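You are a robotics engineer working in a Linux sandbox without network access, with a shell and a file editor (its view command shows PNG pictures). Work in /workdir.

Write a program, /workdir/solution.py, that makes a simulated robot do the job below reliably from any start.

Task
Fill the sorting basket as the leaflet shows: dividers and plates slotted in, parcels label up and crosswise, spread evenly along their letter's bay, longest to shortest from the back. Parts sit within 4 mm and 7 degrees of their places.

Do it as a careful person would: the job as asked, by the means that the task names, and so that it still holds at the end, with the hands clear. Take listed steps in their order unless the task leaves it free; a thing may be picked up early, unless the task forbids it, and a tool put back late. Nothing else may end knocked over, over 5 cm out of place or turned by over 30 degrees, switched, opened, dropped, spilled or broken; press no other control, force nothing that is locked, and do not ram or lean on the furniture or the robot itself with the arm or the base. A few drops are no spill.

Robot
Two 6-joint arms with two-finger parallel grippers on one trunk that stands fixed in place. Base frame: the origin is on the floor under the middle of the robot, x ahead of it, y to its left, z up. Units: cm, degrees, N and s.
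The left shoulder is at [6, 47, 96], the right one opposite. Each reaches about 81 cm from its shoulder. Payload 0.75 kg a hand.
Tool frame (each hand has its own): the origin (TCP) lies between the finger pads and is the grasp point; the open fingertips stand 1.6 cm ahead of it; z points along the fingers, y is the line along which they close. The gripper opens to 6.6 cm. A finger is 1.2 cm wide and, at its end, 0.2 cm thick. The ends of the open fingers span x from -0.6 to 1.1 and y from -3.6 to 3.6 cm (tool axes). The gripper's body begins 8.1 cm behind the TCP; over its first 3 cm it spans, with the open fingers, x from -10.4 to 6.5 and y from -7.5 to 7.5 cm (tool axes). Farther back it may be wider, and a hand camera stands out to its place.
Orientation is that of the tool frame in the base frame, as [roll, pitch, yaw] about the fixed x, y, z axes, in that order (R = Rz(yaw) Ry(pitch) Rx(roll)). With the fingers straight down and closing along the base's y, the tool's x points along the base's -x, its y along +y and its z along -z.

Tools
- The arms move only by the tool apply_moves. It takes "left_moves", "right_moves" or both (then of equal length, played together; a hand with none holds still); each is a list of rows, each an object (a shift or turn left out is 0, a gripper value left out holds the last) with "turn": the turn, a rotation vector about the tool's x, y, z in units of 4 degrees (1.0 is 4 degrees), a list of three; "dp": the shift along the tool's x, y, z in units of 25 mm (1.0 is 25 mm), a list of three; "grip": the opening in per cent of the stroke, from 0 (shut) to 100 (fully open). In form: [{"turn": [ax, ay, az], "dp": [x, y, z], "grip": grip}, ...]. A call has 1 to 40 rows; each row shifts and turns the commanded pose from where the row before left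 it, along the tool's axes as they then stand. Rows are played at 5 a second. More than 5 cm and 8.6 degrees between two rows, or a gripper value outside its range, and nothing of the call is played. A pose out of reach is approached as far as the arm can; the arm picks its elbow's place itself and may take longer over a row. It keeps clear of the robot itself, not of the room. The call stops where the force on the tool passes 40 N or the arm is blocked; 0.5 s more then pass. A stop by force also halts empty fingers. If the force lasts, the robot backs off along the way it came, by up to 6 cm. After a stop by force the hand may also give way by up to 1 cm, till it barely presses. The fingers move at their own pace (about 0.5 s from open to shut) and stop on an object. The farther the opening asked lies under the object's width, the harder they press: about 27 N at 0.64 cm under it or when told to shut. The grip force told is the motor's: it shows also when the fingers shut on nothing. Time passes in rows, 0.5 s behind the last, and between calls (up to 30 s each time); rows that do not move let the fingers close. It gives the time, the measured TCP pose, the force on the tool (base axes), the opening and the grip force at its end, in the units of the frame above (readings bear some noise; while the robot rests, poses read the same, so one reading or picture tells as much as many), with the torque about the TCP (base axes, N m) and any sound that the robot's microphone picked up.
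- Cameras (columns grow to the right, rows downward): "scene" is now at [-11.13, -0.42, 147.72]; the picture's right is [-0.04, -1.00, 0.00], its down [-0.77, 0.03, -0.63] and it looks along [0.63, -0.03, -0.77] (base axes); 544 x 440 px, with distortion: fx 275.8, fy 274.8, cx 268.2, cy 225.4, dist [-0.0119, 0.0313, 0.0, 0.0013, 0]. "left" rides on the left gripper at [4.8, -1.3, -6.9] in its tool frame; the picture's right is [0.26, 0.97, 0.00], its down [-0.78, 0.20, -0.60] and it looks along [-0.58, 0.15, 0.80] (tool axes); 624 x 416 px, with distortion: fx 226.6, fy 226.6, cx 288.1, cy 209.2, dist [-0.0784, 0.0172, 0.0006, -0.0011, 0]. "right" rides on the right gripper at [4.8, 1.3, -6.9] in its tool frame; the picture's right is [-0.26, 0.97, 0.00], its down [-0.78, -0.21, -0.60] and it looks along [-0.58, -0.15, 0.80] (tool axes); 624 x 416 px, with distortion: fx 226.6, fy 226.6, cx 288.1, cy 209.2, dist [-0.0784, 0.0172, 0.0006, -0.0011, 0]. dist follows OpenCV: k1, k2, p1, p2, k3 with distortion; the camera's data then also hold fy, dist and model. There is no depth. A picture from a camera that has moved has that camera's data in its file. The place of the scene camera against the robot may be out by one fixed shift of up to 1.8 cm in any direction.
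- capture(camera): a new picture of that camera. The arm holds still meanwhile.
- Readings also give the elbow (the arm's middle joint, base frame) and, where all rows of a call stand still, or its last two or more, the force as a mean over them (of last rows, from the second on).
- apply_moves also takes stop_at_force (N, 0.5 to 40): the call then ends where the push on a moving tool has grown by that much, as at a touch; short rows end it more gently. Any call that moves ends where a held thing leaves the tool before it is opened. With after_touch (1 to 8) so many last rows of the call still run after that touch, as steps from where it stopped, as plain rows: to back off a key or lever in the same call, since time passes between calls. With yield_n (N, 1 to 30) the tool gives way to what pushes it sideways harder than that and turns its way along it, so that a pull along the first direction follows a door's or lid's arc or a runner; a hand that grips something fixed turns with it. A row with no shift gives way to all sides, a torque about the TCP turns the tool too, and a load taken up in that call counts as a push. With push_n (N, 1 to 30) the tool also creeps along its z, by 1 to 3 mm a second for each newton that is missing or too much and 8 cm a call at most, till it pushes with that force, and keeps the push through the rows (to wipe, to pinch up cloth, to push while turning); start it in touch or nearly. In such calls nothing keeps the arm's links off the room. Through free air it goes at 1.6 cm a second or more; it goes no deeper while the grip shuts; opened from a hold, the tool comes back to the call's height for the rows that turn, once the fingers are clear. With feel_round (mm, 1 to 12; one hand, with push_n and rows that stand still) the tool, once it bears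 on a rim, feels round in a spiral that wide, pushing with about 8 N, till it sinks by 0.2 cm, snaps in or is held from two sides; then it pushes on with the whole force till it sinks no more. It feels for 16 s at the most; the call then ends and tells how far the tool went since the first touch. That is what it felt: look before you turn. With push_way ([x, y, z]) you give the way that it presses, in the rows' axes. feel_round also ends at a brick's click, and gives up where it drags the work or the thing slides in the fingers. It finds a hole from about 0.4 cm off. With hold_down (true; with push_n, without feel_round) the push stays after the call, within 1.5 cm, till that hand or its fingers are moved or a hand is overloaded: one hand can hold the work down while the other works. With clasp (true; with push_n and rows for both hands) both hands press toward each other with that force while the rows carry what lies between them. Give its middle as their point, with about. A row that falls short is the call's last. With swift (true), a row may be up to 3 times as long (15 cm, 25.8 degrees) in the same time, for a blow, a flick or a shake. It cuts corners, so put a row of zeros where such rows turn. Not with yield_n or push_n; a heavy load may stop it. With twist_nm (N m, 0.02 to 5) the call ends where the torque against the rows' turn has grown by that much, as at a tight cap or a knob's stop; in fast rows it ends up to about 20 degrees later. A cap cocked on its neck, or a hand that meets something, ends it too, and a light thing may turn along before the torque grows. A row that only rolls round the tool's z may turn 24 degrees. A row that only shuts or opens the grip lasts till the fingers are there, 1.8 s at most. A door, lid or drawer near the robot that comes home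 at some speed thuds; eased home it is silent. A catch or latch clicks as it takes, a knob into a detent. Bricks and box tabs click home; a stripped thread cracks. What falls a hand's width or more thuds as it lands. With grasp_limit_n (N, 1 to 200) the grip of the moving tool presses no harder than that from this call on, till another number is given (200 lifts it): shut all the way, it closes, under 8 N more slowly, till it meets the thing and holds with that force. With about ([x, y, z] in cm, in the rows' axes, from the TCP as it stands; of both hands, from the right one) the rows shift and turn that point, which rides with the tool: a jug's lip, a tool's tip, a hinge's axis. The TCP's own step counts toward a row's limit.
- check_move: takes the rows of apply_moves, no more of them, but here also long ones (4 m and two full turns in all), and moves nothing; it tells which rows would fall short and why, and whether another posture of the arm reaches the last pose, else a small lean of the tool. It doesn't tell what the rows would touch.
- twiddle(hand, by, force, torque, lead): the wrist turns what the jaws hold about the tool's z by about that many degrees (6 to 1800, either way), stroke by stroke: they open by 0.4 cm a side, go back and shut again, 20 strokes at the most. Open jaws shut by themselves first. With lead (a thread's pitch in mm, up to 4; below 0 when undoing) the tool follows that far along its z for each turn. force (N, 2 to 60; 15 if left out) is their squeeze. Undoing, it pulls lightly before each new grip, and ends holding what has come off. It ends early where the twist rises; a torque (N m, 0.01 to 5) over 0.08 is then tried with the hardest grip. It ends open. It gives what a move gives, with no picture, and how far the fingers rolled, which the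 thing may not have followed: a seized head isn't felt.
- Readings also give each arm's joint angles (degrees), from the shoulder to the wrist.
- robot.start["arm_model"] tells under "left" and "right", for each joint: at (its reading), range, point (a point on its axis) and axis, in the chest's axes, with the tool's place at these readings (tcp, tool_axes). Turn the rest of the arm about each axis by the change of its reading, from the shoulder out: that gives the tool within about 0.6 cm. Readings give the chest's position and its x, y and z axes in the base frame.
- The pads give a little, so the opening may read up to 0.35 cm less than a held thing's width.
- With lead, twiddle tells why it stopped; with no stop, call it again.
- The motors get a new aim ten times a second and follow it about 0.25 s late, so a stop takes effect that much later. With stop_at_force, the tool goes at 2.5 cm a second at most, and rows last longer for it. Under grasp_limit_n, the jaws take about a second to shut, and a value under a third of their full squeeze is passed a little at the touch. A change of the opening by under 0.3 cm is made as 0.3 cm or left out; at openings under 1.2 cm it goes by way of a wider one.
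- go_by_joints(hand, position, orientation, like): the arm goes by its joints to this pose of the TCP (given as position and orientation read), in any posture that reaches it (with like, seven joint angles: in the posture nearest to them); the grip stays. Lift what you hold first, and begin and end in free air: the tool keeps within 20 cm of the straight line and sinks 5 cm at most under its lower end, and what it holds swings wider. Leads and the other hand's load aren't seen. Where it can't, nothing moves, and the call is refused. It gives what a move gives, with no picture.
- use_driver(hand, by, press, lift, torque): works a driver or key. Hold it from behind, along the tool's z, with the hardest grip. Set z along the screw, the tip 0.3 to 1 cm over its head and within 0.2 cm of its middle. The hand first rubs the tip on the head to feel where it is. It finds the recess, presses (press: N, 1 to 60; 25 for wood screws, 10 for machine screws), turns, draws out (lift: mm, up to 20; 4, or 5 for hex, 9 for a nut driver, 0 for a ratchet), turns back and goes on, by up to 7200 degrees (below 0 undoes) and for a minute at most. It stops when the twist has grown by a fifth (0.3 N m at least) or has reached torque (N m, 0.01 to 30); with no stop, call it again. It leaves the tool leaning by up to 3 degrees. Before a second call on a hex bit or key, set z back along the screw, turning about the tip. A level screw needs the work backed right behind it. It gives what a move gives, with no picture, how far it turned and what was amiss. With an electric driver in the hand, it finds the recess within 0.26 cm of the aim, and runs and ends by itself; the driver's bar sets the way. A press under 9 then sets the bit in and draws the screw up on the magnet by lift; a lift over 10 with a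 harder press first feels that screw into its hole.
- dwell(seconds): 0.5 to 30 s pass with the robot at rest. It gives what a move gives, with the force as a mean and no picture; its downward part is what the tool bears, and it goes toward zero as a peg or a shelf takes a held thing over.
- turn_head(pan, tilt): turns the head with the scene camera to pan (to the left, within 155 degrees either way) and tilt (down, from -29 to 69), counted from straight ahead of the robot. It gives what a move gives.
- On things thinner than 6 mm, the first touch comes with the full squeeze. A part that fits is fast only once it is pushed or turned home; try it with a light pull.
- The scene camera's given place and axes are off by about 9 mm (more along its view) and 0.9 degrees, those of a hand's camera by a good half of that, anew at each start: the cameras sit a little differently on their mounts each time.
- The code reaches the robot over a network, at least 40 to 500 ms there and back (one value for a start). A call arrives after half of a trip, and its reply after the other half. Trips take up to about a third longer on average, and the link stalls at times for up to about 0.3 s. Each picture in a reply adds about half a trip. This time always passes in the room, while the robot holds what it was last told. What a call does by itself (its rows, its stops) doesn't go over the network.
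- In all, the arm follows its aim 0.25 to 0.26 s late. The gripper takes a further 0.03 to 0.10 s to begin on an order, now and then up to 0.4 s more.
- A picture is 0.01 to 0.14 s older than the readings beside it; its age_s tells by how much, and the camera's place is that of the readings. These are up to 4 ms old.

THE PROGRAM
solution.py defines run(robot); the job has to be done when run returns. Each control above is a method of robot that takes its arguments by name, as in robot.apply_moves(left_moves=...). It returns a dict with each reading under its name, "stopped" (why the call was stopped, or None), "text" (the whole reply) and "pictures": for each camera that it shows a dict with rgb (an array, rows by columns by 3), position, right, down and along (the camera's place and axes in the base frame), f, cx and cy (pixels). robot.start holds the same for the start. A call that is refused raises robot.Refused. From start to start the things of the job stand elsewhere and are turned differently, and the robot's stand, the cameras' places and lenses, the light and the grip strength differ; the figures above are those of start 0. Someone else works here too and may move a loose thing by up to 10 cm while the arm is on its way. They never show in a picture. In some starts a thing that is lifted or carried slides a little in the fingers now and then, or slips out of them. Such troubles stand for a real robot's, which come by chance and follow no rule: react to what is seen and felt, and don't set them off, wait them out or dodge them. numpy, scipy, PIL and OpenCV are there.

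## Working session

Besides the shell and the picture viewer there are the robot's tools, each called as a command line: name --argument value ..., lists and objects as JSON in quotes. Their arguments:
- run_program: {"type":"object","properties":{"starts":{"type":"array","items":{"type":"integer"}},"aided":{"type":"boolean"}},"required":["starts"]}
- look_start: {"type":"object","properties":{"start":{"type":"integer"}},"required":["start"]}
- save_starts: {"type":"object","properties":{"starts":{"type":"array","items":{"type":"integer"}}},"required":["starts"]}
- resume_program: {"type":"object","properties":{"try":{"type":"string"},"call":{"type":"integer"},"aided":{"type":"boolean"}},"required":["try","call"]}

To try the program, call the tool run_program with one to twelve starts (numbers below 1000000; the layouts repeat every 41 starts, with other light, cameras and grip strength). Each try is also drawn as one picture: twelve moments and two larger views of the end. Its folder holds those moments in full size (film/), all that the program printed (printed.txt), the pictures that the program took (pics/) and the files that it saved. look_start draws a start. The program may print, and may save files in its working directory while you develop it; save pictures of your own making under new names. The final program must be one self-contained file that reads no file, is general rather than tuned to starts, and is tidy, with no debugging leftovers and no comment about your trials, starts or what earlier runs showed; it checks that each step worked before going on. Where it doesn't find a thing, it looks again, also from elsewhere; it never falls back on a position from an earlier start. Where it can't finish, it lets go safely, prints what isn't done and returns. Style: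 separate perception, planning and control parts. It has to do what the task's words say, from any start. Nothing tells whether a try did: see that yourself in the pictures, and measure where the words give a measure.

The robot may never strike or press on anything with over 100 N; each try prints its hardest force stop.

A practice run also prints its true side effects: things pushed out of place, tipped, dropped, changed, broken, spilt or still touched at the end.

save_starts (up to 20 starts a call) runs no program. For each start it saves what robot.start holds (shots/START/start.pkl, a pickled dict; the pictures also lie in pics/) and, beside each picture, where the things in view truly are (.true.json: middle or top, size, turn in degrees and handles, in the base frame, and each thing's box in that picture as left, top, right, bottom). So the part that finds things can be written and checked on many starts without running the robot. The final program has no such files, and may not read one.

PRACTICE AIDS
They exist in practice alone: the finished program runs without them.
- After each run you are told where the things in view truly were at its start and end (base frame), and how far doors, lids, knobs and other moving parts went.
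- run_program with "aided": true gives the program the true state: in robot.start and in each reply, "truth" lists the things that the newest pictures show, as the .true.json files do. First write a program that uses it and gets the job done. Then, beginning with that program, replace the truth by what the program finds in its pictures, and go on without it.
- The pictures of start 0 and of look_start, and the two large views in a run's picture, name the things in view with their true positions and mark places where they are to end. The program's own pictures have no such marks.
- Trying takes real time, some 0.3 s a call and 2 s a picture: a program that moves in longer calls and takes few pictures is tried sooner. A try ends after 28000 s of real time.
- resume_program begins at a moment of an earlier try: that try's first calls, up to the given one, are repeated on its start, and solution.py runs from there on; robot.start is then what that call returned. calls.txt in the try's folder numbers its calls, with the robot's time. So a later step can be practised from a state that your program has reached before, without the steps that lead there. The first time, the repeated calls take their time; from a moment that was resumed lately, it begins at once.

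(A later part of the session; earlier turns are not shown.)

```bash
cd /workdir && cat src/64_handling.py
```

```text
# ======================================================================================================================
# Control: taking, passing, placing and inserting parts
# ======================================================================================================================

SQUEEZE = {"parcel": 15.0, "plate": 200.0, "divider": 200.0}
LIGHT_SQUEEZE, SCOOP_SQUEEZE = 6.0, 15.0
AS_PLANNED = (0.4, 5.0)  # how far things may lie from where a plan has them
# Points of a part that its slot holds, and how far along and across the slot they may seem to be off.
SEATS = {"plate": ([(0, 0, -1.2)], (0.7, 0.42)), "divider": ([(-12, 0, -1.2), (12, 0, -1.2)], (1.6, 0.55))}


def centred(part, grip, opening):
    """The grip after the fingers have pushed the part to their middle, and squared it up unless it has stuck askew."""
    axis = np.argmax(abs(grip[:3, 1]))
    closing = np.eye(3)[axis] * np.sign(grip[axis, 1])
    squaring = np.cross(grip[:3, 1], closing) * (opening < part.size[axis] + 0.15)
    rotation = Rotation.from_rotvec(squaring).as_matrix() @ grip[:3, :3]
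    return make_pose(rotation, apply(grip, [PAD])[0] * (closing == 0) - rotation @ PAD)


class Handler:
    """Carries out the steps of a plan. A step ends early where a look shows that the plan no longer holds."""

    def __init__(self, rig, eyes):
        self.rig, self.eyes, self.world = rig, eyes, rig.world
        self.drag_lead = collections.defaultdict(shift)  # how far beyond its place each parcel has to be dragged
        self.upset = set()  # parts with which there has been trouble, and whose grip is therefore in doubt

    def _check_hold(self, hand):
        held = self.rig.held[hand]
        if not held.fits(self.rig.arms[hand].opening):
            raise Trouble(f"the {held.part.name} has slipped out of the fingers")

    def _shut_on(self, hand, part, pose, width, origin):
        """Shuts the fingers on a part that is at a pose. Tells whether they hold it."""
        arm = self.rig.arms[hand]
        grip = inverse(pose) @ arm.tool
        arm.grip(0, SQUEEZE[part.kind])
        held = Held(part, centred(part, grip, arm.opening), width, origin)
        self.rig.held[hand] = held if held.fits(arm.opening) else None
        return self.rig.held[hand] is not None

    def _withdraw(self, reach):
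        arm = self.rig.arms[reach.hand]
        self.rig.held[reach.hand] = None
        arm.grip(reach.opening)
        arm.through(way_up(arm.tool, reach.lift)[1:])

    def _straddle(self, part, reach):
        """Brings the open fingers round a part. Gives the tool's aim, or None if the part is not as planned."""
        rig, hand, arm = self.rig, reach.hand, self.rig.arms[reach.hand]
        rig.open(hand)
        rig.go(hand, way_up(reach.tool, reach.lift)[-1])
        if not self.eyes.confirm(part, hand) or not alike(self.world.poses[part], reach.pose, *AS_PLANNED):
            return None
        way = way_up(self.world.poses[part] @ inverse(reach.pose) @ reach.tool, reach.lift)
        rig.open(hand, reach.opening)
        arm.through(way[-2:2:-1], 2.5)
        arm.settle(way[3], (0.25, 0.25, 0.4, 2, 2, 2), tries=3)
        arm.through(way[2::-1], 1.5)
        arm.settle(way[0], (0.2, 0.2, 0.15, 1.5, 1.5, 1.0), tries=3)
        return way[0]

    def _leave(self, part, reach, pose):
        """Lets go of a part at a pose, and measures where it has come to rest."""
        self.world.poses[part] = pose
        self._withdraw(reach)
        self.rig.open(reach.hand)
        self.eyes.measure(part, self.eyes.picture(reach.hand))

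    def _scoop(self, reach):
        """Pinches a toppled divider and raises its edge until it hangs in line with the fingers. Gives its pose."""
        arm = self.rig.arms[reach.hand]
        arm.grip(0, SCOOP_SQUEEZE)
        arm.draw_up(4.0)
        return arm.tool @ inverse(reach.grip)

    def pick(self, part, reach):
        if self._straddle(part, reach) is None:
            return
        arm, origin = self.rig.arms[reach.hand], self.world.poses[part]
        self.world.forget(part)
        pose = self._scoop(reach) if has_toppled(part, origin) else origin
        if not self._shut_on(reach.hand, part, pose, reach.width, origin):
            self._withdraw(reach)
            raise Trouble(f"the fingers missed the {part.name}")
        way = way_up(arm.tool, reach.lift, part)
        if not arm.draw_up(min(SLOT_DEPTH[part.kind], reach.lift - 2)):
            self._leave(part, reach, origin)
            raise Trouble(f"the {part.name} sticks")
        arm.through(way[way[:, 2, 3] > arm.tool[2, 3] + 0.3], 1.5)

    def drag(self, part, reach):
        """Takes light hold of a parcel that lies near its place, and drags it there."""
        world, arm, aim = self.world, self.rig.arms[reach.hand], self._straddle(part, reach)
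        if aim is None:
            return
        grip = inverse(world.poses[part]) @ aim
        along = (inverse(aim) @ arm.tool)[:3, 3] * [1, 0, 1]
        goal = self.drag_lead[part] @ world.target(part) @ grip @ shift(*along)
        arm.grip(0, LIGHT_SQUEEZE)
        arm.line(goal, 0.7, free=False)
        arm.settle(goal, (0.07, 0.07, 0.2, 2, 2, 1.2), inverse(grip)[:3, 3], free=False)
        self._leave(part, reach, world.target(part))
        if world.in_place(part, 0.7, 10.0):
            self.drag_lead[part] = shift(*0.7 * (world.target(part) - world.poses[part])[:2, 3]) @ self.drag_lead[part]

    def put(self, reach):
        """Sets the held part down or slots it in, and measures where it has come to rest."""
        rig, world, hand, arm = self.rig, self.world, reach.hand, self.rig.arms[reach.hand]
        held, basket, inside = rig.held[hand], world.basket, world.in_basket(reach.pose)
        part = held.part

        def look(looker):
            """Gives the part's place and the tool's pose for it, as they now are."""
            self._check_hold(hand)
            view = self.eyes.check_grip(hand, looker)
            if inside:
                self.eyes.track_basket(view)
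            moved = world.basket @ inverse(basket) if inside else np.eye(4)
            return moved @ reach.pose, moved @ reach.tool @ inverse(reach.grip) @ held.final_grip

        rig.go(hand, way_up(reach.tool, reach.lift, part)[-1])
        if part.kind == "divider" and part in self.upset and self.eyes.inspect(hand):
            self.eyes.check_grip(hand, other(hand))
            rig.park(other(hand))
        pose, tool = look(hand)
        if not alike(tool, reach.tool, *AS_PLANNED):
            return
        way, above = way_up(tool, reach.lift, part), shift(z=SLOT_DEPTH[part.kind] + HOVER[part.kind] + 0.3) @ tool
        arm.through([*way[way[:, 2, 3] > above[2, 3] + 1][-2::-1], above])
        middle = inverse(held.grip)[:3, 3]
        arm.settle(above, (0.2, 0.2, 0.3, 2, 2, 2), middle, tries=3)
        if part.kind == "parcel":
            pose, tool = look(hand)
            arm.line(shift(z=0.12) @ tool, 1.0)
            arm.settle(shift(z=0.12) @ tool, (0.1, 0.1, 0.12, 2, 2, 1.5), middle)
        else:
            looker = other(hand) if part.kind == "plate" and self.eyes.watch(hand) else hand
            pose = self._insert(reach, Entry.best(rig.obstacles(hand), hand, pose, held), looker, look)
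            rig.park(other(hand))
        self._leave(part, reach, pose)

    def _insert(self, reach, entry, looker, look):
        """Dips the held part at the likeliest places of its slot until it goes in. Gives the slot's pose."""
        arm, held = self.rig.arms[reach.hand], self.rig.held[reach.hand]
        search = SlotSearch(held.part, entry.tilt != 0)
        if entry.tilt:
            arm.line(shift(z=0.3) @ entry.tools(reach.pose, held)[0])
        for _ in range(3 if held.part.kind == "divider" and held.part not in self.upset else 12):
            seat, tool = look(looker)
            if not alike(tool, reach.tool, 1.0, 7.0):
                raise Trouble(f"the {held.part.name} has turned in the fingers")
            aim, to_lead = seat @ search.best_guess(), inverse(held.grip) @ entry.lead
            over, mouth, inside, *squaring = entry.tools(aim, held)
            arm.line(over, 1.0, free=False)
            arm.settle(over, (0.08, 0.08, 0.2, 0.8, 0.8, 0.5), to_lead[:3, 3], tries=5)
            arm.line(mouth, 0.7, free=False)
            met = inverse(seat) @ arm.tool @ to_lead
            if not arm.sinks([inside], 0.4):
                search.failed_at(met)
            elif (not entry.tilt or arm.sinks(squaring, 0.5)) and self._push_home(reach.hand, aim):
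                if self._is_seated(reach.hand, looker, seat):
                    return seat
                search.failed_at(met)
            if held.pivots:
                arm.grip(0)
            arm.line(shift(z=(over - arm.tool)[2, 3] + 0.2) @ arm.tool, 1.0, free=False)
        raise Trouble(f"the {held.part.name} does not go in")

    def _push_home(self, hand, slot):
        """Takes a part that has entered its slot down to the bottom. Tells whether it got there."""
        arm, held = self.rig.arms[hand], self.rig.held[hand]
        if held.pivots:
            arm.grip(0, LIGHT_SQUEEZE)
        return arm.sinks([shift(z=-0.25) @ slot @ held.final_grip], 1.3 * HOVER[held.part.kind])

    def _is_seated(self, hand, looker, seat):
        """Whether a part that has gone down is in its slot, rather than beside it."""
        arm, held = self.rig.arms[hand], self.rig.held[hand]
        arm.relax()
        pose = self.eyes.held_pose(self.eyes.picture(looker), hand, seat[2, 3] - 0.8) if looker != hand else None
        pose = arm.tool @ inverse(held.final_grip) if pose is None else pose
        feet, leeway = SEATS[held.part.kind]
        return (abs(apply(inverse(seat) @ pose, feet) - feet)[:, :2] < leeway).all()

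    def hand_over(self, giver, step):
        rig, taker, held = self.rig, step.hand, self.rig.held[giver]
        arm, planned = rig.arms[taker], held.grip
        rig.go(giver, step.pose @ held.grip)
        rig.open(taker)
        rig.route(taker, solve_joints(taker, step.pose @ step.grip @ shift(z=-HANDOVER_BACK)))
        self._check_hold(giver)
        self.eyes.check_grip(giver)
        self.eyes.check_grip(giver, looker=taker)
        if not alike(held.grip, planned, *AS_PLANNED):
            return
        pose, leaver = rig.arms[giver].tool @ inverse(held.grip), taker
        tool = pose @ step.grip
        rig.open(taker, min(step.width + 2 * HANDOVER_GAP, FULL_OPENING))
        try:
            arm.line(tool @ shift(z=-3.0), 2.0)
            arm.settle(tool @ shift(z=-3.0), (0.2, 0.2, 0.2, 2, 2, 2), tries=3)
            arm.line(tool, 1.2)
            arm.settle(tool, (0.15, 0.15, 0.15, 2, 2, 2), tries=3)
            if not self._shut_on(taker, held.part, pose, step.width, held.origin):
                raise Trouble(f"the {taker} hand missed the {held.part.name}")
            leaver = giver
        finally:
            rig.held[leaver] = None
            rig.arms[leaver].grip((held if leaver == giver else step).width + 2 * HANDOVER_GAP)
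            rig.arms[leaver].line(rig.arms[leaver].tool @ shift(z=-HANDOVER_BACK), 2.0)

    def slide_basket(self, goal, tolerance):
        """Slides the basket by its front rim until it is within a length and an angle of the goal."""
        rig, world, before = self.rig, self.world, self.world.basket
        grips = {hand: rim_grip(hand, before, goal) for hand in HANDS}
        rig.park(*HANDS)
        for hand, grip in grips.items():
            rig.open(hand, 4.5)
            rig.route(hand, solve_joints(hand, before @ grip @ shift(z=-RIM_BACK)))
            self.eyes.track_basket(self.eyes.picture(hand))
        if not alike(world.basket, before, 1.0, 3.0):
            raise Trouble("the basket has moved")
        with contextlib.ExitStack() as afterwards:
            for hand, arm in rig.arms.items():
                arm.line(world.basket @ grips[hand])
                afterwards.callback(self._leave_rim, hand)
                arm.settle(world.basket @ grips[hand], (0.15, 0.15, 0.15, 2, 2, 1))
            for arm in rig.arms.values():
                arm.grip(0)
                afterwards.callback(arm.relax)
                if abs(arm.opening - RIM_WIDTH) > 0.6:
                    raise Trouble("the fingers missed the basket's rim")
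            self._steer_basket(goal, tolerance)
        self.eyes.relocate_basket()

    def _steer_basket(self, goal, tolerance):
        """Moves the held basket in ever shorter stretches, for friction lets it be steered only while it slides.

        A pulled basket chatters and shakes its parcels about, unless it is pressed down a little and drawn briskly.
        """
        world, arms = self.world, self.rig.arms.values()
        way = (goal - world.basket)[:2, 3] @ goal[:2, 0]
        ahead, pace, short = goal[:2, 0] * np.sign(way + 1e-9), 0.5, 0.3
        if way < -1 and any(world.in_basket(world.poses[part]) for part in PARCELS if part in world.poses):
            play(self.rig.robot, {arm: arm.commands_under_load(shift(z=[-0.6])) for arm in arms})
            pace, short = 1.5, 0.0
        for count in range(12):
            if alike(world.basket, goal, *np.multiply(tolerance, max(count / 3, 1))):
                return
            left = max((goal - world.basket)[:2, 3] @ ahead, 0.0)
            motions = blend(world.basket, shift(*-ahead * min(short * left, 3.0)) @ goal, pace) @ inverse(world.basket)
            before = [arm.tool for arm in arms]
            play(self.rig.robot, {arm: arm.commands_under_load(motions) for arm in arms})
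            world.move_basket(carried_along(world.basket, before, [arm.tool for arm in arms]))
            self.eyes.track_basket_by_both()

    def _leave_rim(self, hand):
        arm = self.rig.arms[hand]
        arm.grip(4.5)
        arm.line(arm.tool @ shift(z=-RIM_BACK))
        self.rig.open(hand)

    def back_off(self):
        """After trouble: notes a part that is no longer held, and lifts the hands clear of what is round them."""
        rig = self.rig
        for hand, arm in rig.arms.items():
            arm.slack.distrust()
            if held := rig.held[hand]:
                self.upset.add(held.part)
                arm.grip(0, SQUEEZE[held.part.kind])
                if not held.fits(arm.opening):
                    self.world.last_seen[held.part] = (arm.tool @ inverse(held.grip))[:3, 3]
                    rig.held[hand] = held = None
            if Obstacles(self.world).clearance(apply(arm.tool, rig.points(hand))) < 2.2 or arm.tool[2, 3] < 84:
                arm.through(way_up(arm.tool, 10.0, held and held.part)[1:], 1.5)
            if not held:
                rig.open(hand)

    def lay_down(self, hand):
        """Lowers the held part, however it is held, to the freest place on the hand's side of the board."""
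        arm, held = self.rig.arms[hand], self.rig.held[hand]
        x, y, yaw = grid(range(-12, 1, 3), SIDE[hand] * np.arange(28, 39, 3), (-90, 0, 90))
        tools = self.world.board @ flat_pose(x, y, 24, yaw) @ turn("y", 180)
        points = apply(tools, self.rig.points(hand))
        rooms = (points[..., 2] - Obstacles(self.world).at(points)[..., -2]).min(axis=1) - 0.5
        best = np.argmax(rooms - joint_cost(solve_joints(hand, shift(z=[0, -16]) @ tools[:, None])))
        self.rig.go(hand, tools[best])
        with contextlib.suppress(Trouble):
            arm.line(shift(z=-rooms[best]) @ tools[best], 1.0, free=False, stop_at_force=12)
        self.world.last_seen[held.part] = arm.tool[:3, 3]
        self._withdraw(Reach(hand, None, held.grip, held.width, arm.tool, held.width + 1.5, 10.0))
```

```bash
cd /workdir && cat src/63_eyes.py
```

```text
# ======================================================================================================================
# Control: where to look
# ======================================================================================================================

class Eyes:
    """Takes the cameras to what has to be seen, and enters what they show in the world."""

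    SURVEY = {"left": ((-11, 29), (-11, 41), (1, 41), (1, 29), (13, 29), (13, 41)),
              "right": ((-11, -28), (-8, -38), (8, -38), (2, -27), (12, -27))}  # on the board

    def __init__(self, rig):
        self.rig = rig
        self.tints = {}
        self.scene_error = np.eye(4)
        self.vouched_for = set()  # parts that have just been seen well

    @property
    def world(self):
        return self.rig.world

    def picture(self, hand):
        view = View(self.rig.robot.capture(camera=hand)["pictures"][hand], hand, self.rig.arms[hand].opening)
        view.board_tint = self.tints.get(hand)
        return self.rig.calibration.correct(view)

    def overview(self):
        return View(self.rig.robot.capture(camera="scene")["pictures"]["scene"])

    def look_at(self, point, hands=HANDS, earlier=(), lowest=0.0):
        """A near and steep picture of a point, from another side than the earlier ones, or None."""
        choices = []
        for hand in hands:
            options = self.rig.viewpoints(hand, point, (22, 26, 31), lowest)
            costs = 0.2 * options.distance + 0.002 * options.tilt ** 2
            for view in earlier:
                costs = costs + 8 * ramp(options.sight @ unit(point - view.pose[:3, 3]), 0.85, 1.0)
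            choices.append((costs.min(initial=np.inf) + 3 * self.rig.parked(hand), hand, options, costs))
        for _, hand, options, costs in sorted(choices, key=lambda choice: choice[0]):
            if self.rig.go_to_view(hand, options, costs):
                return self.picture(hand)
        return None

    # The basket

    def find_basket(self):
        """Finds the basket, and learns from its floor where the hands and their cameras truly are."""
        rig, rough = self.rig, spot_basket(View(self.rig.robot.start["pictures"]["scene"]))
        for pan, tilt in ((0, 50), (15, 45), (-15, 45), (0, 60)):
            if rough is None:
                rig.robot.turn_head(pan=pan, tilt=tilt)
                rough = spot_basket(self.overview())
        if rough is None:
            raise Trouble("the basket is not to be seen")
        rig.world = World(rough)
        rig.park(*HANDS)
        for hand in HANDS:
            rig.open(hand)
        if self.study_floor(7, doubt=5.0, lowest=BASKET_FLOOR + 18) < 4:
            raise Trouble("a hand's camera does not make out the basket's floor")
        for hand in 2 * HANDS:
            basket = rig.calibration.add_fingers(hand)
            if basket is not None:
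                self.world.basket = basket
        self.world.home = self.world.basket
        self.scene_error = self.world.basket @ inverse(rough)

    def study_floor(self, count, doubt, lowest=0.0):
        """Refines the calibration by looks at the basket's floor. Tells how many were good for the worse hand."""
        self.rig.calibration.new_basket_place(self.world.basket)
        return min([self._study_floor(hand, count, doubt, lowest) for hand in sorted(HANDS, key=self.rig.parked)])

    def _study_floor(self, hand, count, doubt, lowest):
        calibration, good = self.rig.calibration, 0
        tried = [sighting.view.joints for sighting, _ in calibration.sightings if sighting.view.hand == hand]
        spots = itertools.cycle(((0, 0), (4, 8), (4, -8), (-4, 6), (-4, -6)))
        for spot in itertools.islice(spots, 2 * count + 2):
            options = self.rig.viewpoints(hand, (self.world.basket @ shift(*spot))[:3, 3], (22, 26, 30, 35), lowest)
            novelty = np.min([np.linalg.norm((options.joints - joints) * [2, 1.5, 1, 1, 1, 0.5], axis=1)
                              for joints in tried] + [np.full(len(options.joints), 90.0)], axis=0)
            costs = 0.3 * options.distance + 0.002 * options.tilt ** 2 - 0.1 * novelty
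            if not self.rig.go_to_view(hand, options, costs):
                continue
            view = self.picture(hand)
            tried.append(view.joints)
            sighting = sight_floor(view, self.world.basket, doubt if good < 3 else 1.5)
            basket = calibration.add(sighting) if sighting and sighting.certain else None
            if basket is not None:
                self.world.move_basket(basket)
                good += 1
                if good == count:
                    break
        return good

    def track_basket(self, view, **options):
        """Corrects the basket's pose from a view. Tells whether the view showed it."""
        basket = sight_basket(view, self.world.basket, **options)
        if basket is not None:
            self.world.move_basket(basket)
        return basket is not None

    def track_basket_by_both(self):
        """Corrects the basket's pose by the mean of what both hands' cameras show."""
        poses = [sight_basket(self.picture(hand), self.world.basket, doubt=0.5, trust=6.0) for hand in HANDS]
        if poses := [pose for pose in poses if pose is not None]:
            self.world.move_basket(levelled(np.mean(poses, axis=0), BASKET_FLOOR))

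    def relocate_basket(self):
        """Finds the basket anew, first from afar and then from near by. Gives the last view."""
        self.rig.park(*HANDS)
        rough, views = spot_basket(self.overview()), []
        if rough is not None and not alike(self.scene_error @ rough, self.world.basket, 2.0, 6.0):
            self.world.move_basket(self.scene_error @ rough)
        for spot in ((0, 0), (-5, 0), (-3, 11), (-3, -11), (4, 11), (4, -11)):
            if view := self.look_at((self.world.basket @ shift(*spot))[:3, 3], earlier=views):
                views.append(view)
                if self.track_basket(view, trust=0.0):
                    return view
        if not (views and self.track_basket(views[0])):
            raise Trouble("the basket's floor is not to be seen")
        return views[0]

    # Parts at rest

    def missing(self):
        held = [held.part for held in self.rig.held.values() if held]
        return [part for part in PARTS if part not in self.world.poses and part not in held]

    def survey(self):
        """Finds the parts on the board on both sides of the basket, and the leaflet behind it."""
        world, zones = self.world, []
        for hand in sorted(HANDS, key=self.rig.parked):
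            points = apply(world.board, [(x, y, 3.0) for x, y in self.SURVEY[hand]])
            views = list(filter(None, (self.look_at(point, [hand], lowest=BOARD_TOP + 15) for point in points)))
            if not views:
                raise Trouble(f"the {hand} hand's camera does not get to see the board")
            self.tints[hand] = board_tint(views, world)
            for view in views:
                view.board_tint = self.tints[hand]
            zones.append(Zone(views, (world.board @ shift(0, 34 * SIDE[hand]))[:3, 3], 26.0))
        self.rig.park(*HANDS)
        world.leaflet_side = leaflet_side(self.overview(), inverse(self.scene_error) @ world.board)
        find_parts(zones, PARTS, world)
        world.add_stands()
        world.sort_dividers()

    def search(self, part, near):
        """Looks for a part round a point, and then all over the table. Tells whether it is found."""
        world = self.world
        if part.kind != "parcel" and world.in_basket(shift(*near)) and world.is_vacant(world.target(part)):
            world.poses[part] = world.target(part)
            self.measure(part)
            if part in world.poses:
                return True
        spots = apply(world.board, np.column_stack(grid((-12, 2, 16, 28), range(-49, 50, 14), (0,))))
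        spots = spots[world.on_table(spots)]
        spots = spots[np.argsort(np.linalg.norm((spots - near)[:, :2], axis=1))]
        return any(self._find_at(part, spot) for spot in (near, *spots))

    def search_anew(self, part):
        """Looks once more for a part whose pose is in doubt, and keeps that pose only if no other is found."""
        pose = self.world.poses[part]
        self.world.forget(part)
        if not self.search(part, pose[:3, 3]):
            self.world.poses[part] = pose

    def _find_at(self, part, spot):
        spot, views = np.r_[spot[:2], self.world.ground(spot) + 3.0], []
        while len(views) < 3 and (view := self.look_at(spot, earlier=views)):
            views.append(view)
        if views:
            find_parts([Zone(views, spot, 12.0)], self.missing(), self.world)
        if part in self.world.poses:
            self.vouched_for.add(part)
        return part in self.world.poses

    def confirm(self, part, hand):
        """Corrects the pose of the part under a hand. Tells whether it is there, and else takes a better look."""
        view, vouched_for = self.picture(hand), part in self.vouched_for
        self.vouched_for.discard(part)
        if self.world.in_basket(self.world.poses[part]):
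            self.track_basket(view)
        pose = refit_resting(view, part, self.world)
        if pose is not None:
            self.world.poses[part] = pose
        elif not vouched_for:
            self.measure(part)
            self.vouched_for |= {part} & self.world.poses.keys()
        return pose is not None or vouched_for

    def measure(self, part, view=None):
        """Measures where a part lies, in a view or in better ones. Forgets it if it is gone. Gives the last view."""
        world, views = self.world, []
        for looks in range(3):
            if looks or not view:
                view = self.look_at(world.poses[part][:3, 3], earlier=views) or view
                views += [view] if view else []
            if view and (not world.in_basket(world.poses[part]) or self.track_basket(view) or looks == 2):
                pose = refit_resting(view, part, world)
                if pose is not None:
                    world.settle(part, pose)
                    return view
        world.forget(part)
        return view

    # Parts in the hand

    def watch(self, hand):
        """Brings the free hand's camera to see the face, an edge and the foot of a held plate. Tells whether it did."""
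        looker, held = other(hand), self.rig.held[hand]
        pose = self.rig.arms[hand].tool @ inverse(held.grip)
        self.rig.open(looker)
        near_corner = (shift(y=2.0 * SIDE[looker]) @ pose @ shift(z=-2.2))[:3, 3]
        options = self.rig.viewpoints(looker, near_corner, (19, 23, 28))
        costs = 0.15 * options.distance + 10 * ((abs(options.sight @ pose[:3, :3]) - 0.57) ** 2).sum(axis=1)
        costs[options.sight[:, 1] * SIDE[looker] > -0.25] = np.inf
        return self.rig.go_to_view(looker, options, costs + 2.0 * (options.sight[:, 0] < 0))

    def inspect(self, hand):
        """Brings the free hand's camera to see a held divider from end to end. Tells whether it did."""
        looker, pose = other(hand), self.rig.arms[hand].tool @ inverse(self.rig.held[hand].grip)
        self.rig.open(looker)
        options = self.rig.viewpoints(looker, pose[:3, 3], (26, 30))
        in_line = abs(tool_pose(looker, options.joints)[:, :3, 1] @ pose[:3, 0])
        return self.rig.go_to_view(looker, options, -10 * abs(options.sight @ pose[:3, 1]) - 5 * in_line)

    def held_pose(self, view, hand, lowest=0.0):
        """Where a view shows the part that a hand holds, or None. A thin one has to be seen from the other hand."""
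        held, arm = self.rig.held[hand], self.rig.arms[hand]
        pose = arm.tool @ inverse(held.grip)
        if held.part.kind == "parcel":
            return refit_held_parcel(view, held.part, pose, arm.tool)
        facing = abs(pose[:3, 1] @ unit((pose - view.pose)[:3, 3]))
        if view.hand == hand or facing < (0.25 if held.part.kind == "plate" else 0.45):
            return None
        view = view.past_fingers(arm.tool, arm.opening, margin=2)
        if held.part.kind == "plate":
            return refit_held_plate(view, held.part, pose, arm.tool, arm.opening, lowest)
        return refit_held_divider(view, held.part, pose, arm.tool)

    def check_grip(self, hand, looker=None):
        """Corrects what is known of how a hand holds its part. Gives the picture."""
        view = self.picture(looker or hand)
        pose = self.held_pose(view, hand)
        if pose is not None:
            self.rig.held[hand].grip = inverse(pose) @ self.rig.arms[hand].tool
        return view
```

```bash
cd /workdir && cat src/70_job.py && grep -n "def " src/44_parts.py
```

```text
# ======================================================================================================================
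# The job
# ======================================================================================================================

class NoWay(Exception):
    """A part is not to be found, or cannot be brought to its place."""


class Job:
    """Does the leaflet's steps in their order, and tries again where something goes wrong."""

    WELL_PLACED, PLACED = (0.2, 3.5), (0.31, 5.5)
    MOST_STEPS, MOST_TROUBLES = 24, 5  # for one part at a time

    def __init__(self, robot):
        self.mishaps = (Trouble, robot.Refused, ValueError, LookupError, cv2.error)
        self.rig = Rig(robot)
        self.eyes = Eyes(self.rig)
        self.world = self.handler = None
        self.drags, self.slides = collections.Counter(), collections.Counter()

    def attempt(self, action, *arguments):
        """Runs an action, and gets the hands clear if it fails. Tells whether it ran to its end."""
        try:
            action(*arguments)
            return True
        except self.mishaps as mishap:
            print(f"trouble: {mishap}")
        if self.handler:
            with contextlib.suppress(*self.mishaps):
                self.handler.back_off()
                self.eyes.relocate_basket()
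        return False

    def prepare(self):
        if not self.handler:
            self.eyes.find_basket()
            self.world, self.handler = self.rig.world, Handler(self.rig, self.eyes)
        self.eyes.survey()
        for part in PARTS:
            if part not in self.world.poses:
                self.eyes.search(part, self.last_seen(part))

    def last_seen(self, part):
        """Where to begin looking for a part. One not yet seen may stand by its like, or lie behind the basket."""
        likes = [pose for each, pose in self.world.poses.items() if each.kind == part.kind != "parcel"]
        return self.world.last_seen.get(part, (likes or [self.world.board @ shift(BOARD_HALF[0])])[0][:3, 3])

    def bring_basket_near(self, parts):
        """Slides the basket to where the hands reach all of it, unless the parts can be dragged as it stands."""
        places = [] if all(map(self.drag_for, parts)) else working_places(self.world)
        if places and not alike(self.world.basket, places[0], 2.5, 6.0):
            self.handler.slide_basket(places[0], (0.6, 1.0))
            self.eyes.study_floor(3, doubt=2.0)

    def return_basket(self):
        if not alike(self.world.basket, self.world.home, 0.25, 0.7):
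            self.handler.slide_basket(self.world.home, (0.08, 0.2))

    def is_done(self, part):
        return self.world.in_place(part, *(self.WELL_PLACED if self.drags[part] < 2 else self.PLACED))

    def drag_for(self, part):
        """How to drag a part to its place as the basket stands, or None."""
        if part in self.world.poses and self.drags[part] % 6 < 5:
            return Planner(self.world, part, self.world.target(part)).drag_from(self.world.poses[part])

    def step(self, part):
        """Takes the next step toward a part's place."""
        world, hand = self.world, self.rig.holder()
        if hand:
            return self.carry_on(hand)
        if part not in world.poses:
            if not self.eyes.search(part, self.last_seen(part)):
                raise NoWay(f"the {part.name} is not to be found")
            return
        reach = self.drag_for(part)
        if reach or world.in_place(part, *self.PLACED):
            self.drags[part] += 1
            return reach and self.handler.drag(part, reach)
        reach, cost = Planner(world, part, world.target(part)).from_rest(world.poses[part])
        if cost > 30 and self.slides[part] < 2:
            cost_there, place = best_working_place(world, part)
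            if cost_there < cost - 5 and not alike(place, world.basket, 1.0, 3.0):
                self.slides[part] += 1
                return self.handler.slide_basket(place, (0.3, 1.0))
        if not reach:
            self.eyes.search_anew(part)
            raise NoWay(f"no way to bring the {part.name} to its place")
        world.poses[part] = reach.pose
        self.handler.pick(part, reach)

    def carry_on(self, hand):
        held = self.rig.held[hand]
        planner = Planner(self.world, held.part, self.world.target(held.part))
        step = planner.from_hand(hand, held.final_grip, held.width)
        if isinstance(step, Handover):
            return self.handler.hand_over(hand, step)
        self.handler.put(step or planner.set_down(hand, held.final_grip, held.width, held.origin))
        self.drags[held.part] = 0

    def set_down(self, hand):
        held = self.rig.held[hand]
        planner = Planner(self.world, held.part, self.world.target(held.part))
        self.handler.put(planner.set_down(hand, held.final_grip, held.width, held.origin))

    def let_go(self):
        for way in (self.set_down, self.set_down, self.set_down, self.handler.lay_down):
            if self.rig.holder():
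                self.attempt(way, self.rig.holder())

    def bring(self, part):
        troubles = 0
        try:
            for _ in range(self.MOST_STEPS):
                if not self.is_done(part) and troubles < self.MOST_TROUBLES:
                    troubles += not self.attempt(self.step, part)
        except NoWay as reason:
            print(reason)
        self.let_go()

    def review(self):
        """Measures all parts once more, and takes a closer look at those that are not in place."""
        view = self.eyes.relocate_basket()
        for part in PARTS:
            if self.world.in_place(part, 1.0, 10.0):
                view = self.eyes.measure(part, view)
            if part in self.world.poses and part in self.undone():
                view = self.eyes.measure(part) or view

    def undone(self):
        return [part for part in PARTS if not (self.world and self.world.in_place(part, *self.PLACED))]

    def fill(self):
        """Goes through the leaflet's steps, with two tries at each, and again for what is not in place after that."""
        for _ in range(3):
            for step, _ in itertools.product((DIVIDERS, PLATES, PARCELS), range(2)):
                todo = [part for part in self.undone() if part in step]
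                self.attempt(self.bring_basket_near, todo)
                for part in todo:
                    self.bring(part)
            self.attempt(self.review)
            if not self.undone():
                return

    def put_basket_back(self):
        """Returns the basket to where it stood. Tells whether all in it has stayed in place."""
        undone, before = self.undone(), self.world.basket
        for _ in range(3):
            self.attempt(self.return_basket)
        if self.world.basket is not before:
            self.attempt(self.review)
        return set(self.undone()) <= set(undone)

    def run(self):
        if any(self.attempt(self.prepare) for _ in range(3)):
            for _ in range(3):
                self.fill()
                if self.put_basket_back():
                    break
        if self.world:
            self.attempt(self.rig.park, *HANDS)
        undone = ", ".join(part.name for part in self.undone())
        print(f"Not in place: {undone}." if undone else "The basket is filled as the leaflet shows.")


def run(robot):
    Job(robot).run()
20:    def has(self, pose, margin=0.0):
24:def sheet(half, cell):
30:def scan(picture, cell, template, yaws, noise, most):
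53:def label_pattern(parcel, blur, cell):
67:def paleness(view, sigma):
72:def pixel_size(view, pose):
76:def spot_labels(view, parcel, pose, radius, yaws, most=1):
85:def detail(pictures, seen, sigma=5.0):
87:    def nearby(values):
97:def fit_label(view, parcel, pose, doubt, frame=np.eye(4)):
101:    def misfit(poses, blur):
117:def tints(view):
123:def board_tint(views, world):
139:def leaflet_side(view, board):
146:def ramp(values, zero, one):
150:def likeness(view, part):
164:def spot_shapes(zone, part, lie, world, most):
185:def voters(views, part, mask=1.0):
191:def best_divider(votes, divider, poses, spread):
206:def slid_lengthwise(views, divider, pose):
214:def spot_fallen_divider(zone, divider):
223:def spot_fallen_plate(zone, plate, most):
239:def letter_up(views, pose):
250:def fit_shape(views, part, pose, relief, doubt=ON_LEVEL):
265:def fit_level_label(view, parcel, pose, doubt=ON_LEVEL, loose=AT_A_SLANT, frame=np.eye(4)):
274:def find_labelled(zone, parcels, world):
285:    def is_open(parcel, view, pose):
301:def looks_right(views, part, pose):
313:def shape_guesses(zone, bare, part, world):
328:def shape_options(zone, parts, world):
346:def find_parts(zones, parts, world):
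366:def refit_resting(view, part, world):
381:def refit_held_divider(view, divider, pose, tool):
395:def refit_held_plate(view, plate, pose, tool, opening, lowest):
408:def refit_held_parcel(view, part, pose, tool):
427:def faces(pose, view):
```

```bash
cd /workdir && sed -n 112,225p src/44_parts.py && sed -n 360,430p src/44_parts.py && cat runs/053_start161/printed.txt
```

```text
    fit.pose = refine(misfit, pose, doubt, frame, (0.2, 0.2, 0.14, 0.14, 0.1, 0.1, 0.1))[0]
    return fit


@functools.lru_cache(maxsize=11)
def tints(view):
    """How green, how warm and how bright each pixel is. The first two do not change with shade."""
    red, green, blue = cv2.split(np.log(smoothed(view, 1.2) + 4))
    return np.dstack([green - (red + blue) / 2, red - blue, (red + green + blue) / 3])


def board_tint(views, world):
    """The tint of the bare board: the most common one on the side of the basket that a hand's views show."""
    x, y = grid(np.arange(-16, 17), SIDE[views[0].hand] * np.arange(24, 43))
    values = []
    for view in views:
        pixels = view.project(apply(world.board, np.column_stack([x, y, np.zeros(len(x))])))
        columns, rows = np.round(pixels[sample(view.free, pixels) > 0.99]).astype(int).T
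        values.append(tints(view)[rows, columns])
    values = np.vstack(values)
    hues = values[:, :2] / [0.015, 0.04]
    tint = values[np.argmax(cKDTree(hues).query_ball_point(hues, 1.0, return_length=True))]
    for _ in range(3):
        tint = np.median(values[(abs(values - tint) < [0.025, 0.06, 1.0]).all(axis=1)], axis=0)
    return tint


def leaflet_side(view, board):
    """How far to the left of the board's middle the leaflet begins to hide the wood of the table, less a margin."""
    x, y, z = grid((35.0,), np.arange(-6, 30, 0.5), (TABLE_TOP - BOARD_TOP,))
    warm = sample(tints(view)[..., 1], view.project(apply(board, np.column_stack([x, y, z]))))
    return max(y[np.argmax(abs(warm - np.median(warm[y < 4])) > 0.2)] - 1.0, LEAFLET_SIDE)


def ramp(values, zero, one):
    return np.clip((values - zero) / (one - zero), 0, 1)


def likeness(view, part):
    """About 1 where a pixel has the part's colour, and 0 elsewhere."""
    green, warm, bright = cv2.split(tints(view) - view.board_tint)
    if part.kind == "plate":
        mirrors_basket = ramp(bright, 0.0, -0.5)  # which makes a shaded green face look brown
        colour = {"A": ramp(warm, -0.13, -0.37),
                  "B": ramp(green - 0.4 * warm.clip(0) * (1 - mirrors_basket), 0.04, 0.17) * ramp(warm, 1.3, 1.0),
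                  "C": ramp(warm, 0.6, 0.95) * ramp(green, 0.0, 0.15)}[part.letter]
        return cv2.morphologyEx(colour, cv2.MORPH_CLOSE, np.ones((7, 7)))
    grey = ramp(warm, 0.36, 0.2) * ramp(warm, -0.35, -0.2) * ramp(green, -0.22, -0.12)
    not_board = ramp(green - 0.15 * warm.clip(0) + 0.02 * bright.clip(-0.8, 0), -0.006, -0.034)
    return grey * (np.maximum(not_board, ramp(bright, 0.3, 0.55)) if part.kind == "divider" else not_board)


def spot_shapes(zone, part, lie, world, most):
    """Poses in a zone at which something of the part's colour has its footprint, for one way in which it may lie."""
    cell, extent, middle = 0.3, abs(lie[:3, :3]) @ part.size, shift(*zone.centre[:2])
    places = apply(middle, sheet([zone.radius + extent[:2].max() / 2 + 1] * 2, cell))
    places[..., 2] = world.ground(places)
    heights = (0.5 * extent[2], 0.82 * extent[2]) if is_upright(part, lie) else (0.35 * extent[2], extent[2] - 0.1)
    levels = places + np.multiply.outer(heights, [[[0, 0, 1]]])
    filled, looks = 0.0, 0.05
    for view in zone.views:
        pixels, rays = view.project(levels), levels[1] - view.pose[:3, 3]
        backed = world.on_table(levels[1] - heights[1] * rays / rays[..., 2:].clip(max=-1.0))
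        weight = backed * sample(view.free, pixels).min(axis=0) * (25 / np.linalg.norm(rays, axis=-1)) ** 4
        filled, looks = filled + weight * sample(likeness(view, part), pixels).min(axis=0), looks + weight
    footprint = (abs(sheet(extent[:2] / 2 + 1.2, cell)[..., :2]) < extent[:2] / 2 + 0.05).all(axis=-1)
    picture, template = (cv2.GaussianBlur(np.float32(each), (0, 0), 1.0)
                         for each in (filled / looks * world.on_table(places), footprint))
    spots = scan(picture, cell, template, np.arange(0, 180, min(12, 60 / extent[0])), 0.06, most)
    poses = [middle @ pose for score, pose in spots if score > 0.45]
    return [shift(z=world.ground(pose[:3, 3]) + extent[2] / 2) @ pose @ lie for pose in poses]


def voters(views, part, mask=1.0):
    """A function that tells how much points look like the part in each view: from -1 to 1, and 0 if they are hidden."""
    maps = [view.free * (2 * mask * likeness(view, part) - 1) for view in views]
    return lambda points: np.array([sample(each, view.project(points)) for each, view in zip(maps, views)])


def best_divider(votes, divider, poses, spread):
    """Varies poses in ever smaller steps until the outline of one best parts a divider's colour from all else."""
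    x, z = np.hstack([grid(np.linspace(-0.9, 0.9, 11), (-1, 1)), grid((-1, 1), np.linspace(-0.8, 0.8, 5))])
    outline = np.column_stack([x * np.interp(z, (-1, 1), (DIVIDER_FOOT, 1)), 0 * x, z]) * divider.size / 2
    outward, random = np.trunc(np.column_stack([x, 0 * x, z])), np.random.default_rng(0)
    for reach in (2.0, 1.6, 1.2, 0.9, 0.7, 0.5, 0.4):
        steps = reach * random.normal(size=(len(poses), 1 + 6000 // len(poses), 6)) * spread
        *offsets, tilt, slope, yaw = np.moveaxis(steps, -1, 0)
        poses = poses[:, None] @ shift(*offsets) @ turn("x", tilt) @ turn("y", slope) @ turn("z", yaw)
        poses = poses.reshape(-1, 4, 4)
        inside, outside = (votes(apply(poses, outline + side * reach * outward)) for side in (-1, 1))
        poses = poses[np.argsort((outside - inside - inside.clip(max=0)).sum(axis=(0, 2)))[:60]]
    return poses[0]


def slid_lengthwise(views, divider, pose):
    """Slides an upright divider along its length until all its upper edge has its colour, for that shows edge-on."""
    steps, (y, x) = np.arange(-12, 12.1, 0.25), grid((-0.5, 0, 0.5), np.linspace(-0.48, 0.48, 50))
    edges = apply(pose @ shift(steps), np.column_stack([x, y, np.full(len(x), 0.45)]) * divider.size)
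    votes = voters(views, divider)(edges).reshape(len(views), len(steps), 3, -1).max(axis=2)
    return pose @ shift(steps[np.argmax(np.minimum(votes, 0.4 * votes).sum(axis=(0, 2)) - 0.3 * abs(steps))])


def spot_fallen_divider(zone, divider):
    """Poses at which a divider best fits the views of a zone, from several slants and either way up."""
    votes, span = voters(zone.views, divider), np.arange(-zone.radius, zone.radius + 0.1, 2.0)
    x, y, yaw = grid(span + zone.centre[0], span + zone.centre[1], range(0, 180, 10))
    for tilt, height in ((0, 3.9), (45, 3.0), (-45, 3.0), (90, 2.0)):
        poses = flat_pose(x, y, BOARD_TOP + height, yaw) @ turn("x", tilt)
        yield from best_divider(votes, divider, poses, (1, 0.7, 0.7, 7, 2, 3)) @ FLIPS[::2]


def spot_fallen_plate(zone, plate, most):
    """Poses, at any height and slant, at which a plate best covers what has its colour in the views of a zone."""
    votes, span = voters(zone.views, plate), np.arange(-zone.radius, zone.radius, 0.4)
            if part.kind != "parcel":
                pose = letter_up(zone.views, pose) if part.letter else turned_like(pose, world.target(part))
            world.settle(part, pose)
            del options[zone]


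def refit_resting(view, part, world):
    """The pose of a part that lies about where it is expected, or None if the view does not show it there."""
    pose = world.poses[part]
    if part.kind != "parcel" or pose[2, 2] < 0.7:
        doubt = ON_EDGE[part.kind] if is_upright(part, pose) else ON_LEVEL
        fit = fit_shape([view], part, pose, Relief(world, without=part), doubt)
        return fit.pose if fit.score > 0.4 and fit.score * fit.seen > 0.065 else None
    view = view.down_to(pose[2, 3] + part.size[2] / 2, Relief(world, without=part))
    for start in [pose] + [spot for _, spot in spot_labels(view, part, pose, 1.5, range(-20, 21, 10))]:
        fit = fit_level_label(view, part, start)
        if fit.score > LABEL_MATCH and fit.seen > 0.55:
            return fit.pose
    return None


def refit_held_divider(view, divider, pose, tool):
    """The pose of a divider that the other hand holds, or None. It may lie anyhow in the plane between the fingers."""
    bright, by_fingers = tints(view)[..., 2], apply(tool, np.column_stack(grid((-3, -2, 2, 3), (0,), range(4))))
    as_bright = ramp(bright - np.percentile(sample(bright, view.project(by_fingers)), 70), -0.65, -0.25)
    along, swing = grid(range(-10, 11, 2), range(-45, 46, 15))
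    starts = tool @ turn("y", swing) @ inverse(tool) @ pose @ shift(along)
    rough = best_divider(voters([view], divider, as_bright), divider, starts, (1.0, 0, 0.6, 0, 4, 0))
    evidence, doubt = as_bright * likeness(view, divider), (0.6, 0.03, 0.6, 0.3, 3.0, 0.3)
    fits = [fit_outline([view], [evidence], shape_of(divider), start, doubt, (0.9, 0.9, 0.6, 0.45, 0.45), start, 120)
            for start in rough @ FLIPS[::2]]
    best = max(fits, key=lambda fit: fit.score + 0.02 * fit.pose[:3, 2] @ pose[:3, 2])
    return best.pose if best.score > 0.5 and best.seen > 0.5 else None


def refit_held_plate(view, plate, pose, tool, opening, lowest):
    """The pose of a plate that the other hand holds, or None. It may have sunk, or swung about the fingers' line."""
    pad = tool @ shift(*PAD)
    wobble = 3.0 if opening > 1 else 1.0  # a plate that is held by its edges may also stand askew
    evidence, shape = likeness(view, plate), apply(inverse(pad) @ pose, shape_of(plate))
    sunk, swing = grid((0.0, 0.5, 1.0), (0, 12, -12))
    fits = [fit_outline([view], [evidence], shape, start, (0.2, 0.2, 0.2, wobble, 6.0, wobble),
                        (0.7, 0.5, 0.4, 0.3, 0.3, 0.3), tool, count=80, lowest=lowest)
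            for start in shift(z=-sunk) @ pad @ turn("y", swing)]
    best = max(fits, key=lambda fit: fit.score - np.dot((0.15, 0.005), difference(fit.pose, pad)))
    return best.pose @ inverse(pad) @ pose if best.score > 0.58 and best.seen > 0.28 else None


def refit_held_parcel(view, part, pose, tool):
    """The pose of a held parcel that may have slid in the fingers, or None if the view does not tell."""
    doubt, loose = (0.5, 0.25, 0.5, 0.3, 0.3, 1.0), (0.5, 0.25, 0.5, 1.0, 10.0, 1.0)
    if np.allclose(view.tool, tool):
        view = view.unmasked()
    facing, best = [each for each in pose @ FLIPS if faces(each, view)], Fit(None, LABEL_MATCH, 1.0)
    for sunk in (None, 0.0, 0.8, 1.6):
        starts = facing if sunk is None else [
            spot for each in facing
            for _, spot in spot_labels(view, part, each @ shift(z=-sunk), 1.5, range(-20, 21, 10))]
        for fit in (fit_level_label(view, part, start, doubt, loose, tool) for start in starts):
            fit.score += 0.005 * fit.pose[:3, 0] @ pose[:3, 0]
            if fit.seen > 0.55 and fit.score > best.score:
                best = fit
        if best.score > LABEL_MATCH + 0.04:
            break
    return best.pose


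def faces(pose, view):
    """Whether the top of a part is turned toward a camera."""
    return pose[:3, 2] @ unit((view.pose - pose)[:3, 3]) > 0.35
trouble: a move was stopped: stopped in row 9 (left hand): the force on the tool passed its limit at 46 N (the readings are from after the stop); the commanded pose is now the measured one
trouble: a move was stopped: stopped in row 9 (left hand): the force on the tool passed its limit at 44 N (the readings are from after the stop); the commanded pose is now the measured one
trouble: a move was stopped: stopped in row 9 (left hand): the force on the tool passed its limit at 43 N (the readings are from after the stop); the commanded pose is now the measured one
trouble: a move was stopped: stopped in row 9 (left hand): the force on the tool passed its limit at 44 N (the readings are from after the stop); the commanded pose is now the measured one
trouble: a move was stopped: stopped in row 9 (left hand): the force on the tool passed its limit at 43 N (the readings are from after the stop); the commanded pose is now the measured one
trouble: no place to set the left divider down
trouble: no place to set the left divider down
trouble: no place to set the left divider down
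trouble: the plate A does not go in
trouble: the plate A does not go in
trouble: the plate C does not go in
trouble: the plate C does not go in
trouble: something is in the way of the left arm
trouble: something is in the way of the left arm
trouble: something is in the way of the left arm
trouble: something is in the way of the left arm
trouble: something is in the way of the left arm
trouble: the fingers missed the tiny parcel
trouble: the fingers missed the tiny parcel
trouble: the fingers missed the tiny parcel
trouble: the fingers missed the tiny parcel
trouble: the fingers missed the tiny parcel
trouble: the fingers missed the stubby parcel
no way to bring the stubby parcel to its place
trouble: something is in the way of the left arm
no way to bring the tiny parcel to its place
trouble: something is in the way of the left arm
trouble: something is in the way of the left arm
no way to bring the tiny parcel to its place
no way to bring the tiny parcel to its place
no way to bring the tiny parcel to its place
no way to bring the tiny parcel to its place
Not in place: tiny parcel.
```

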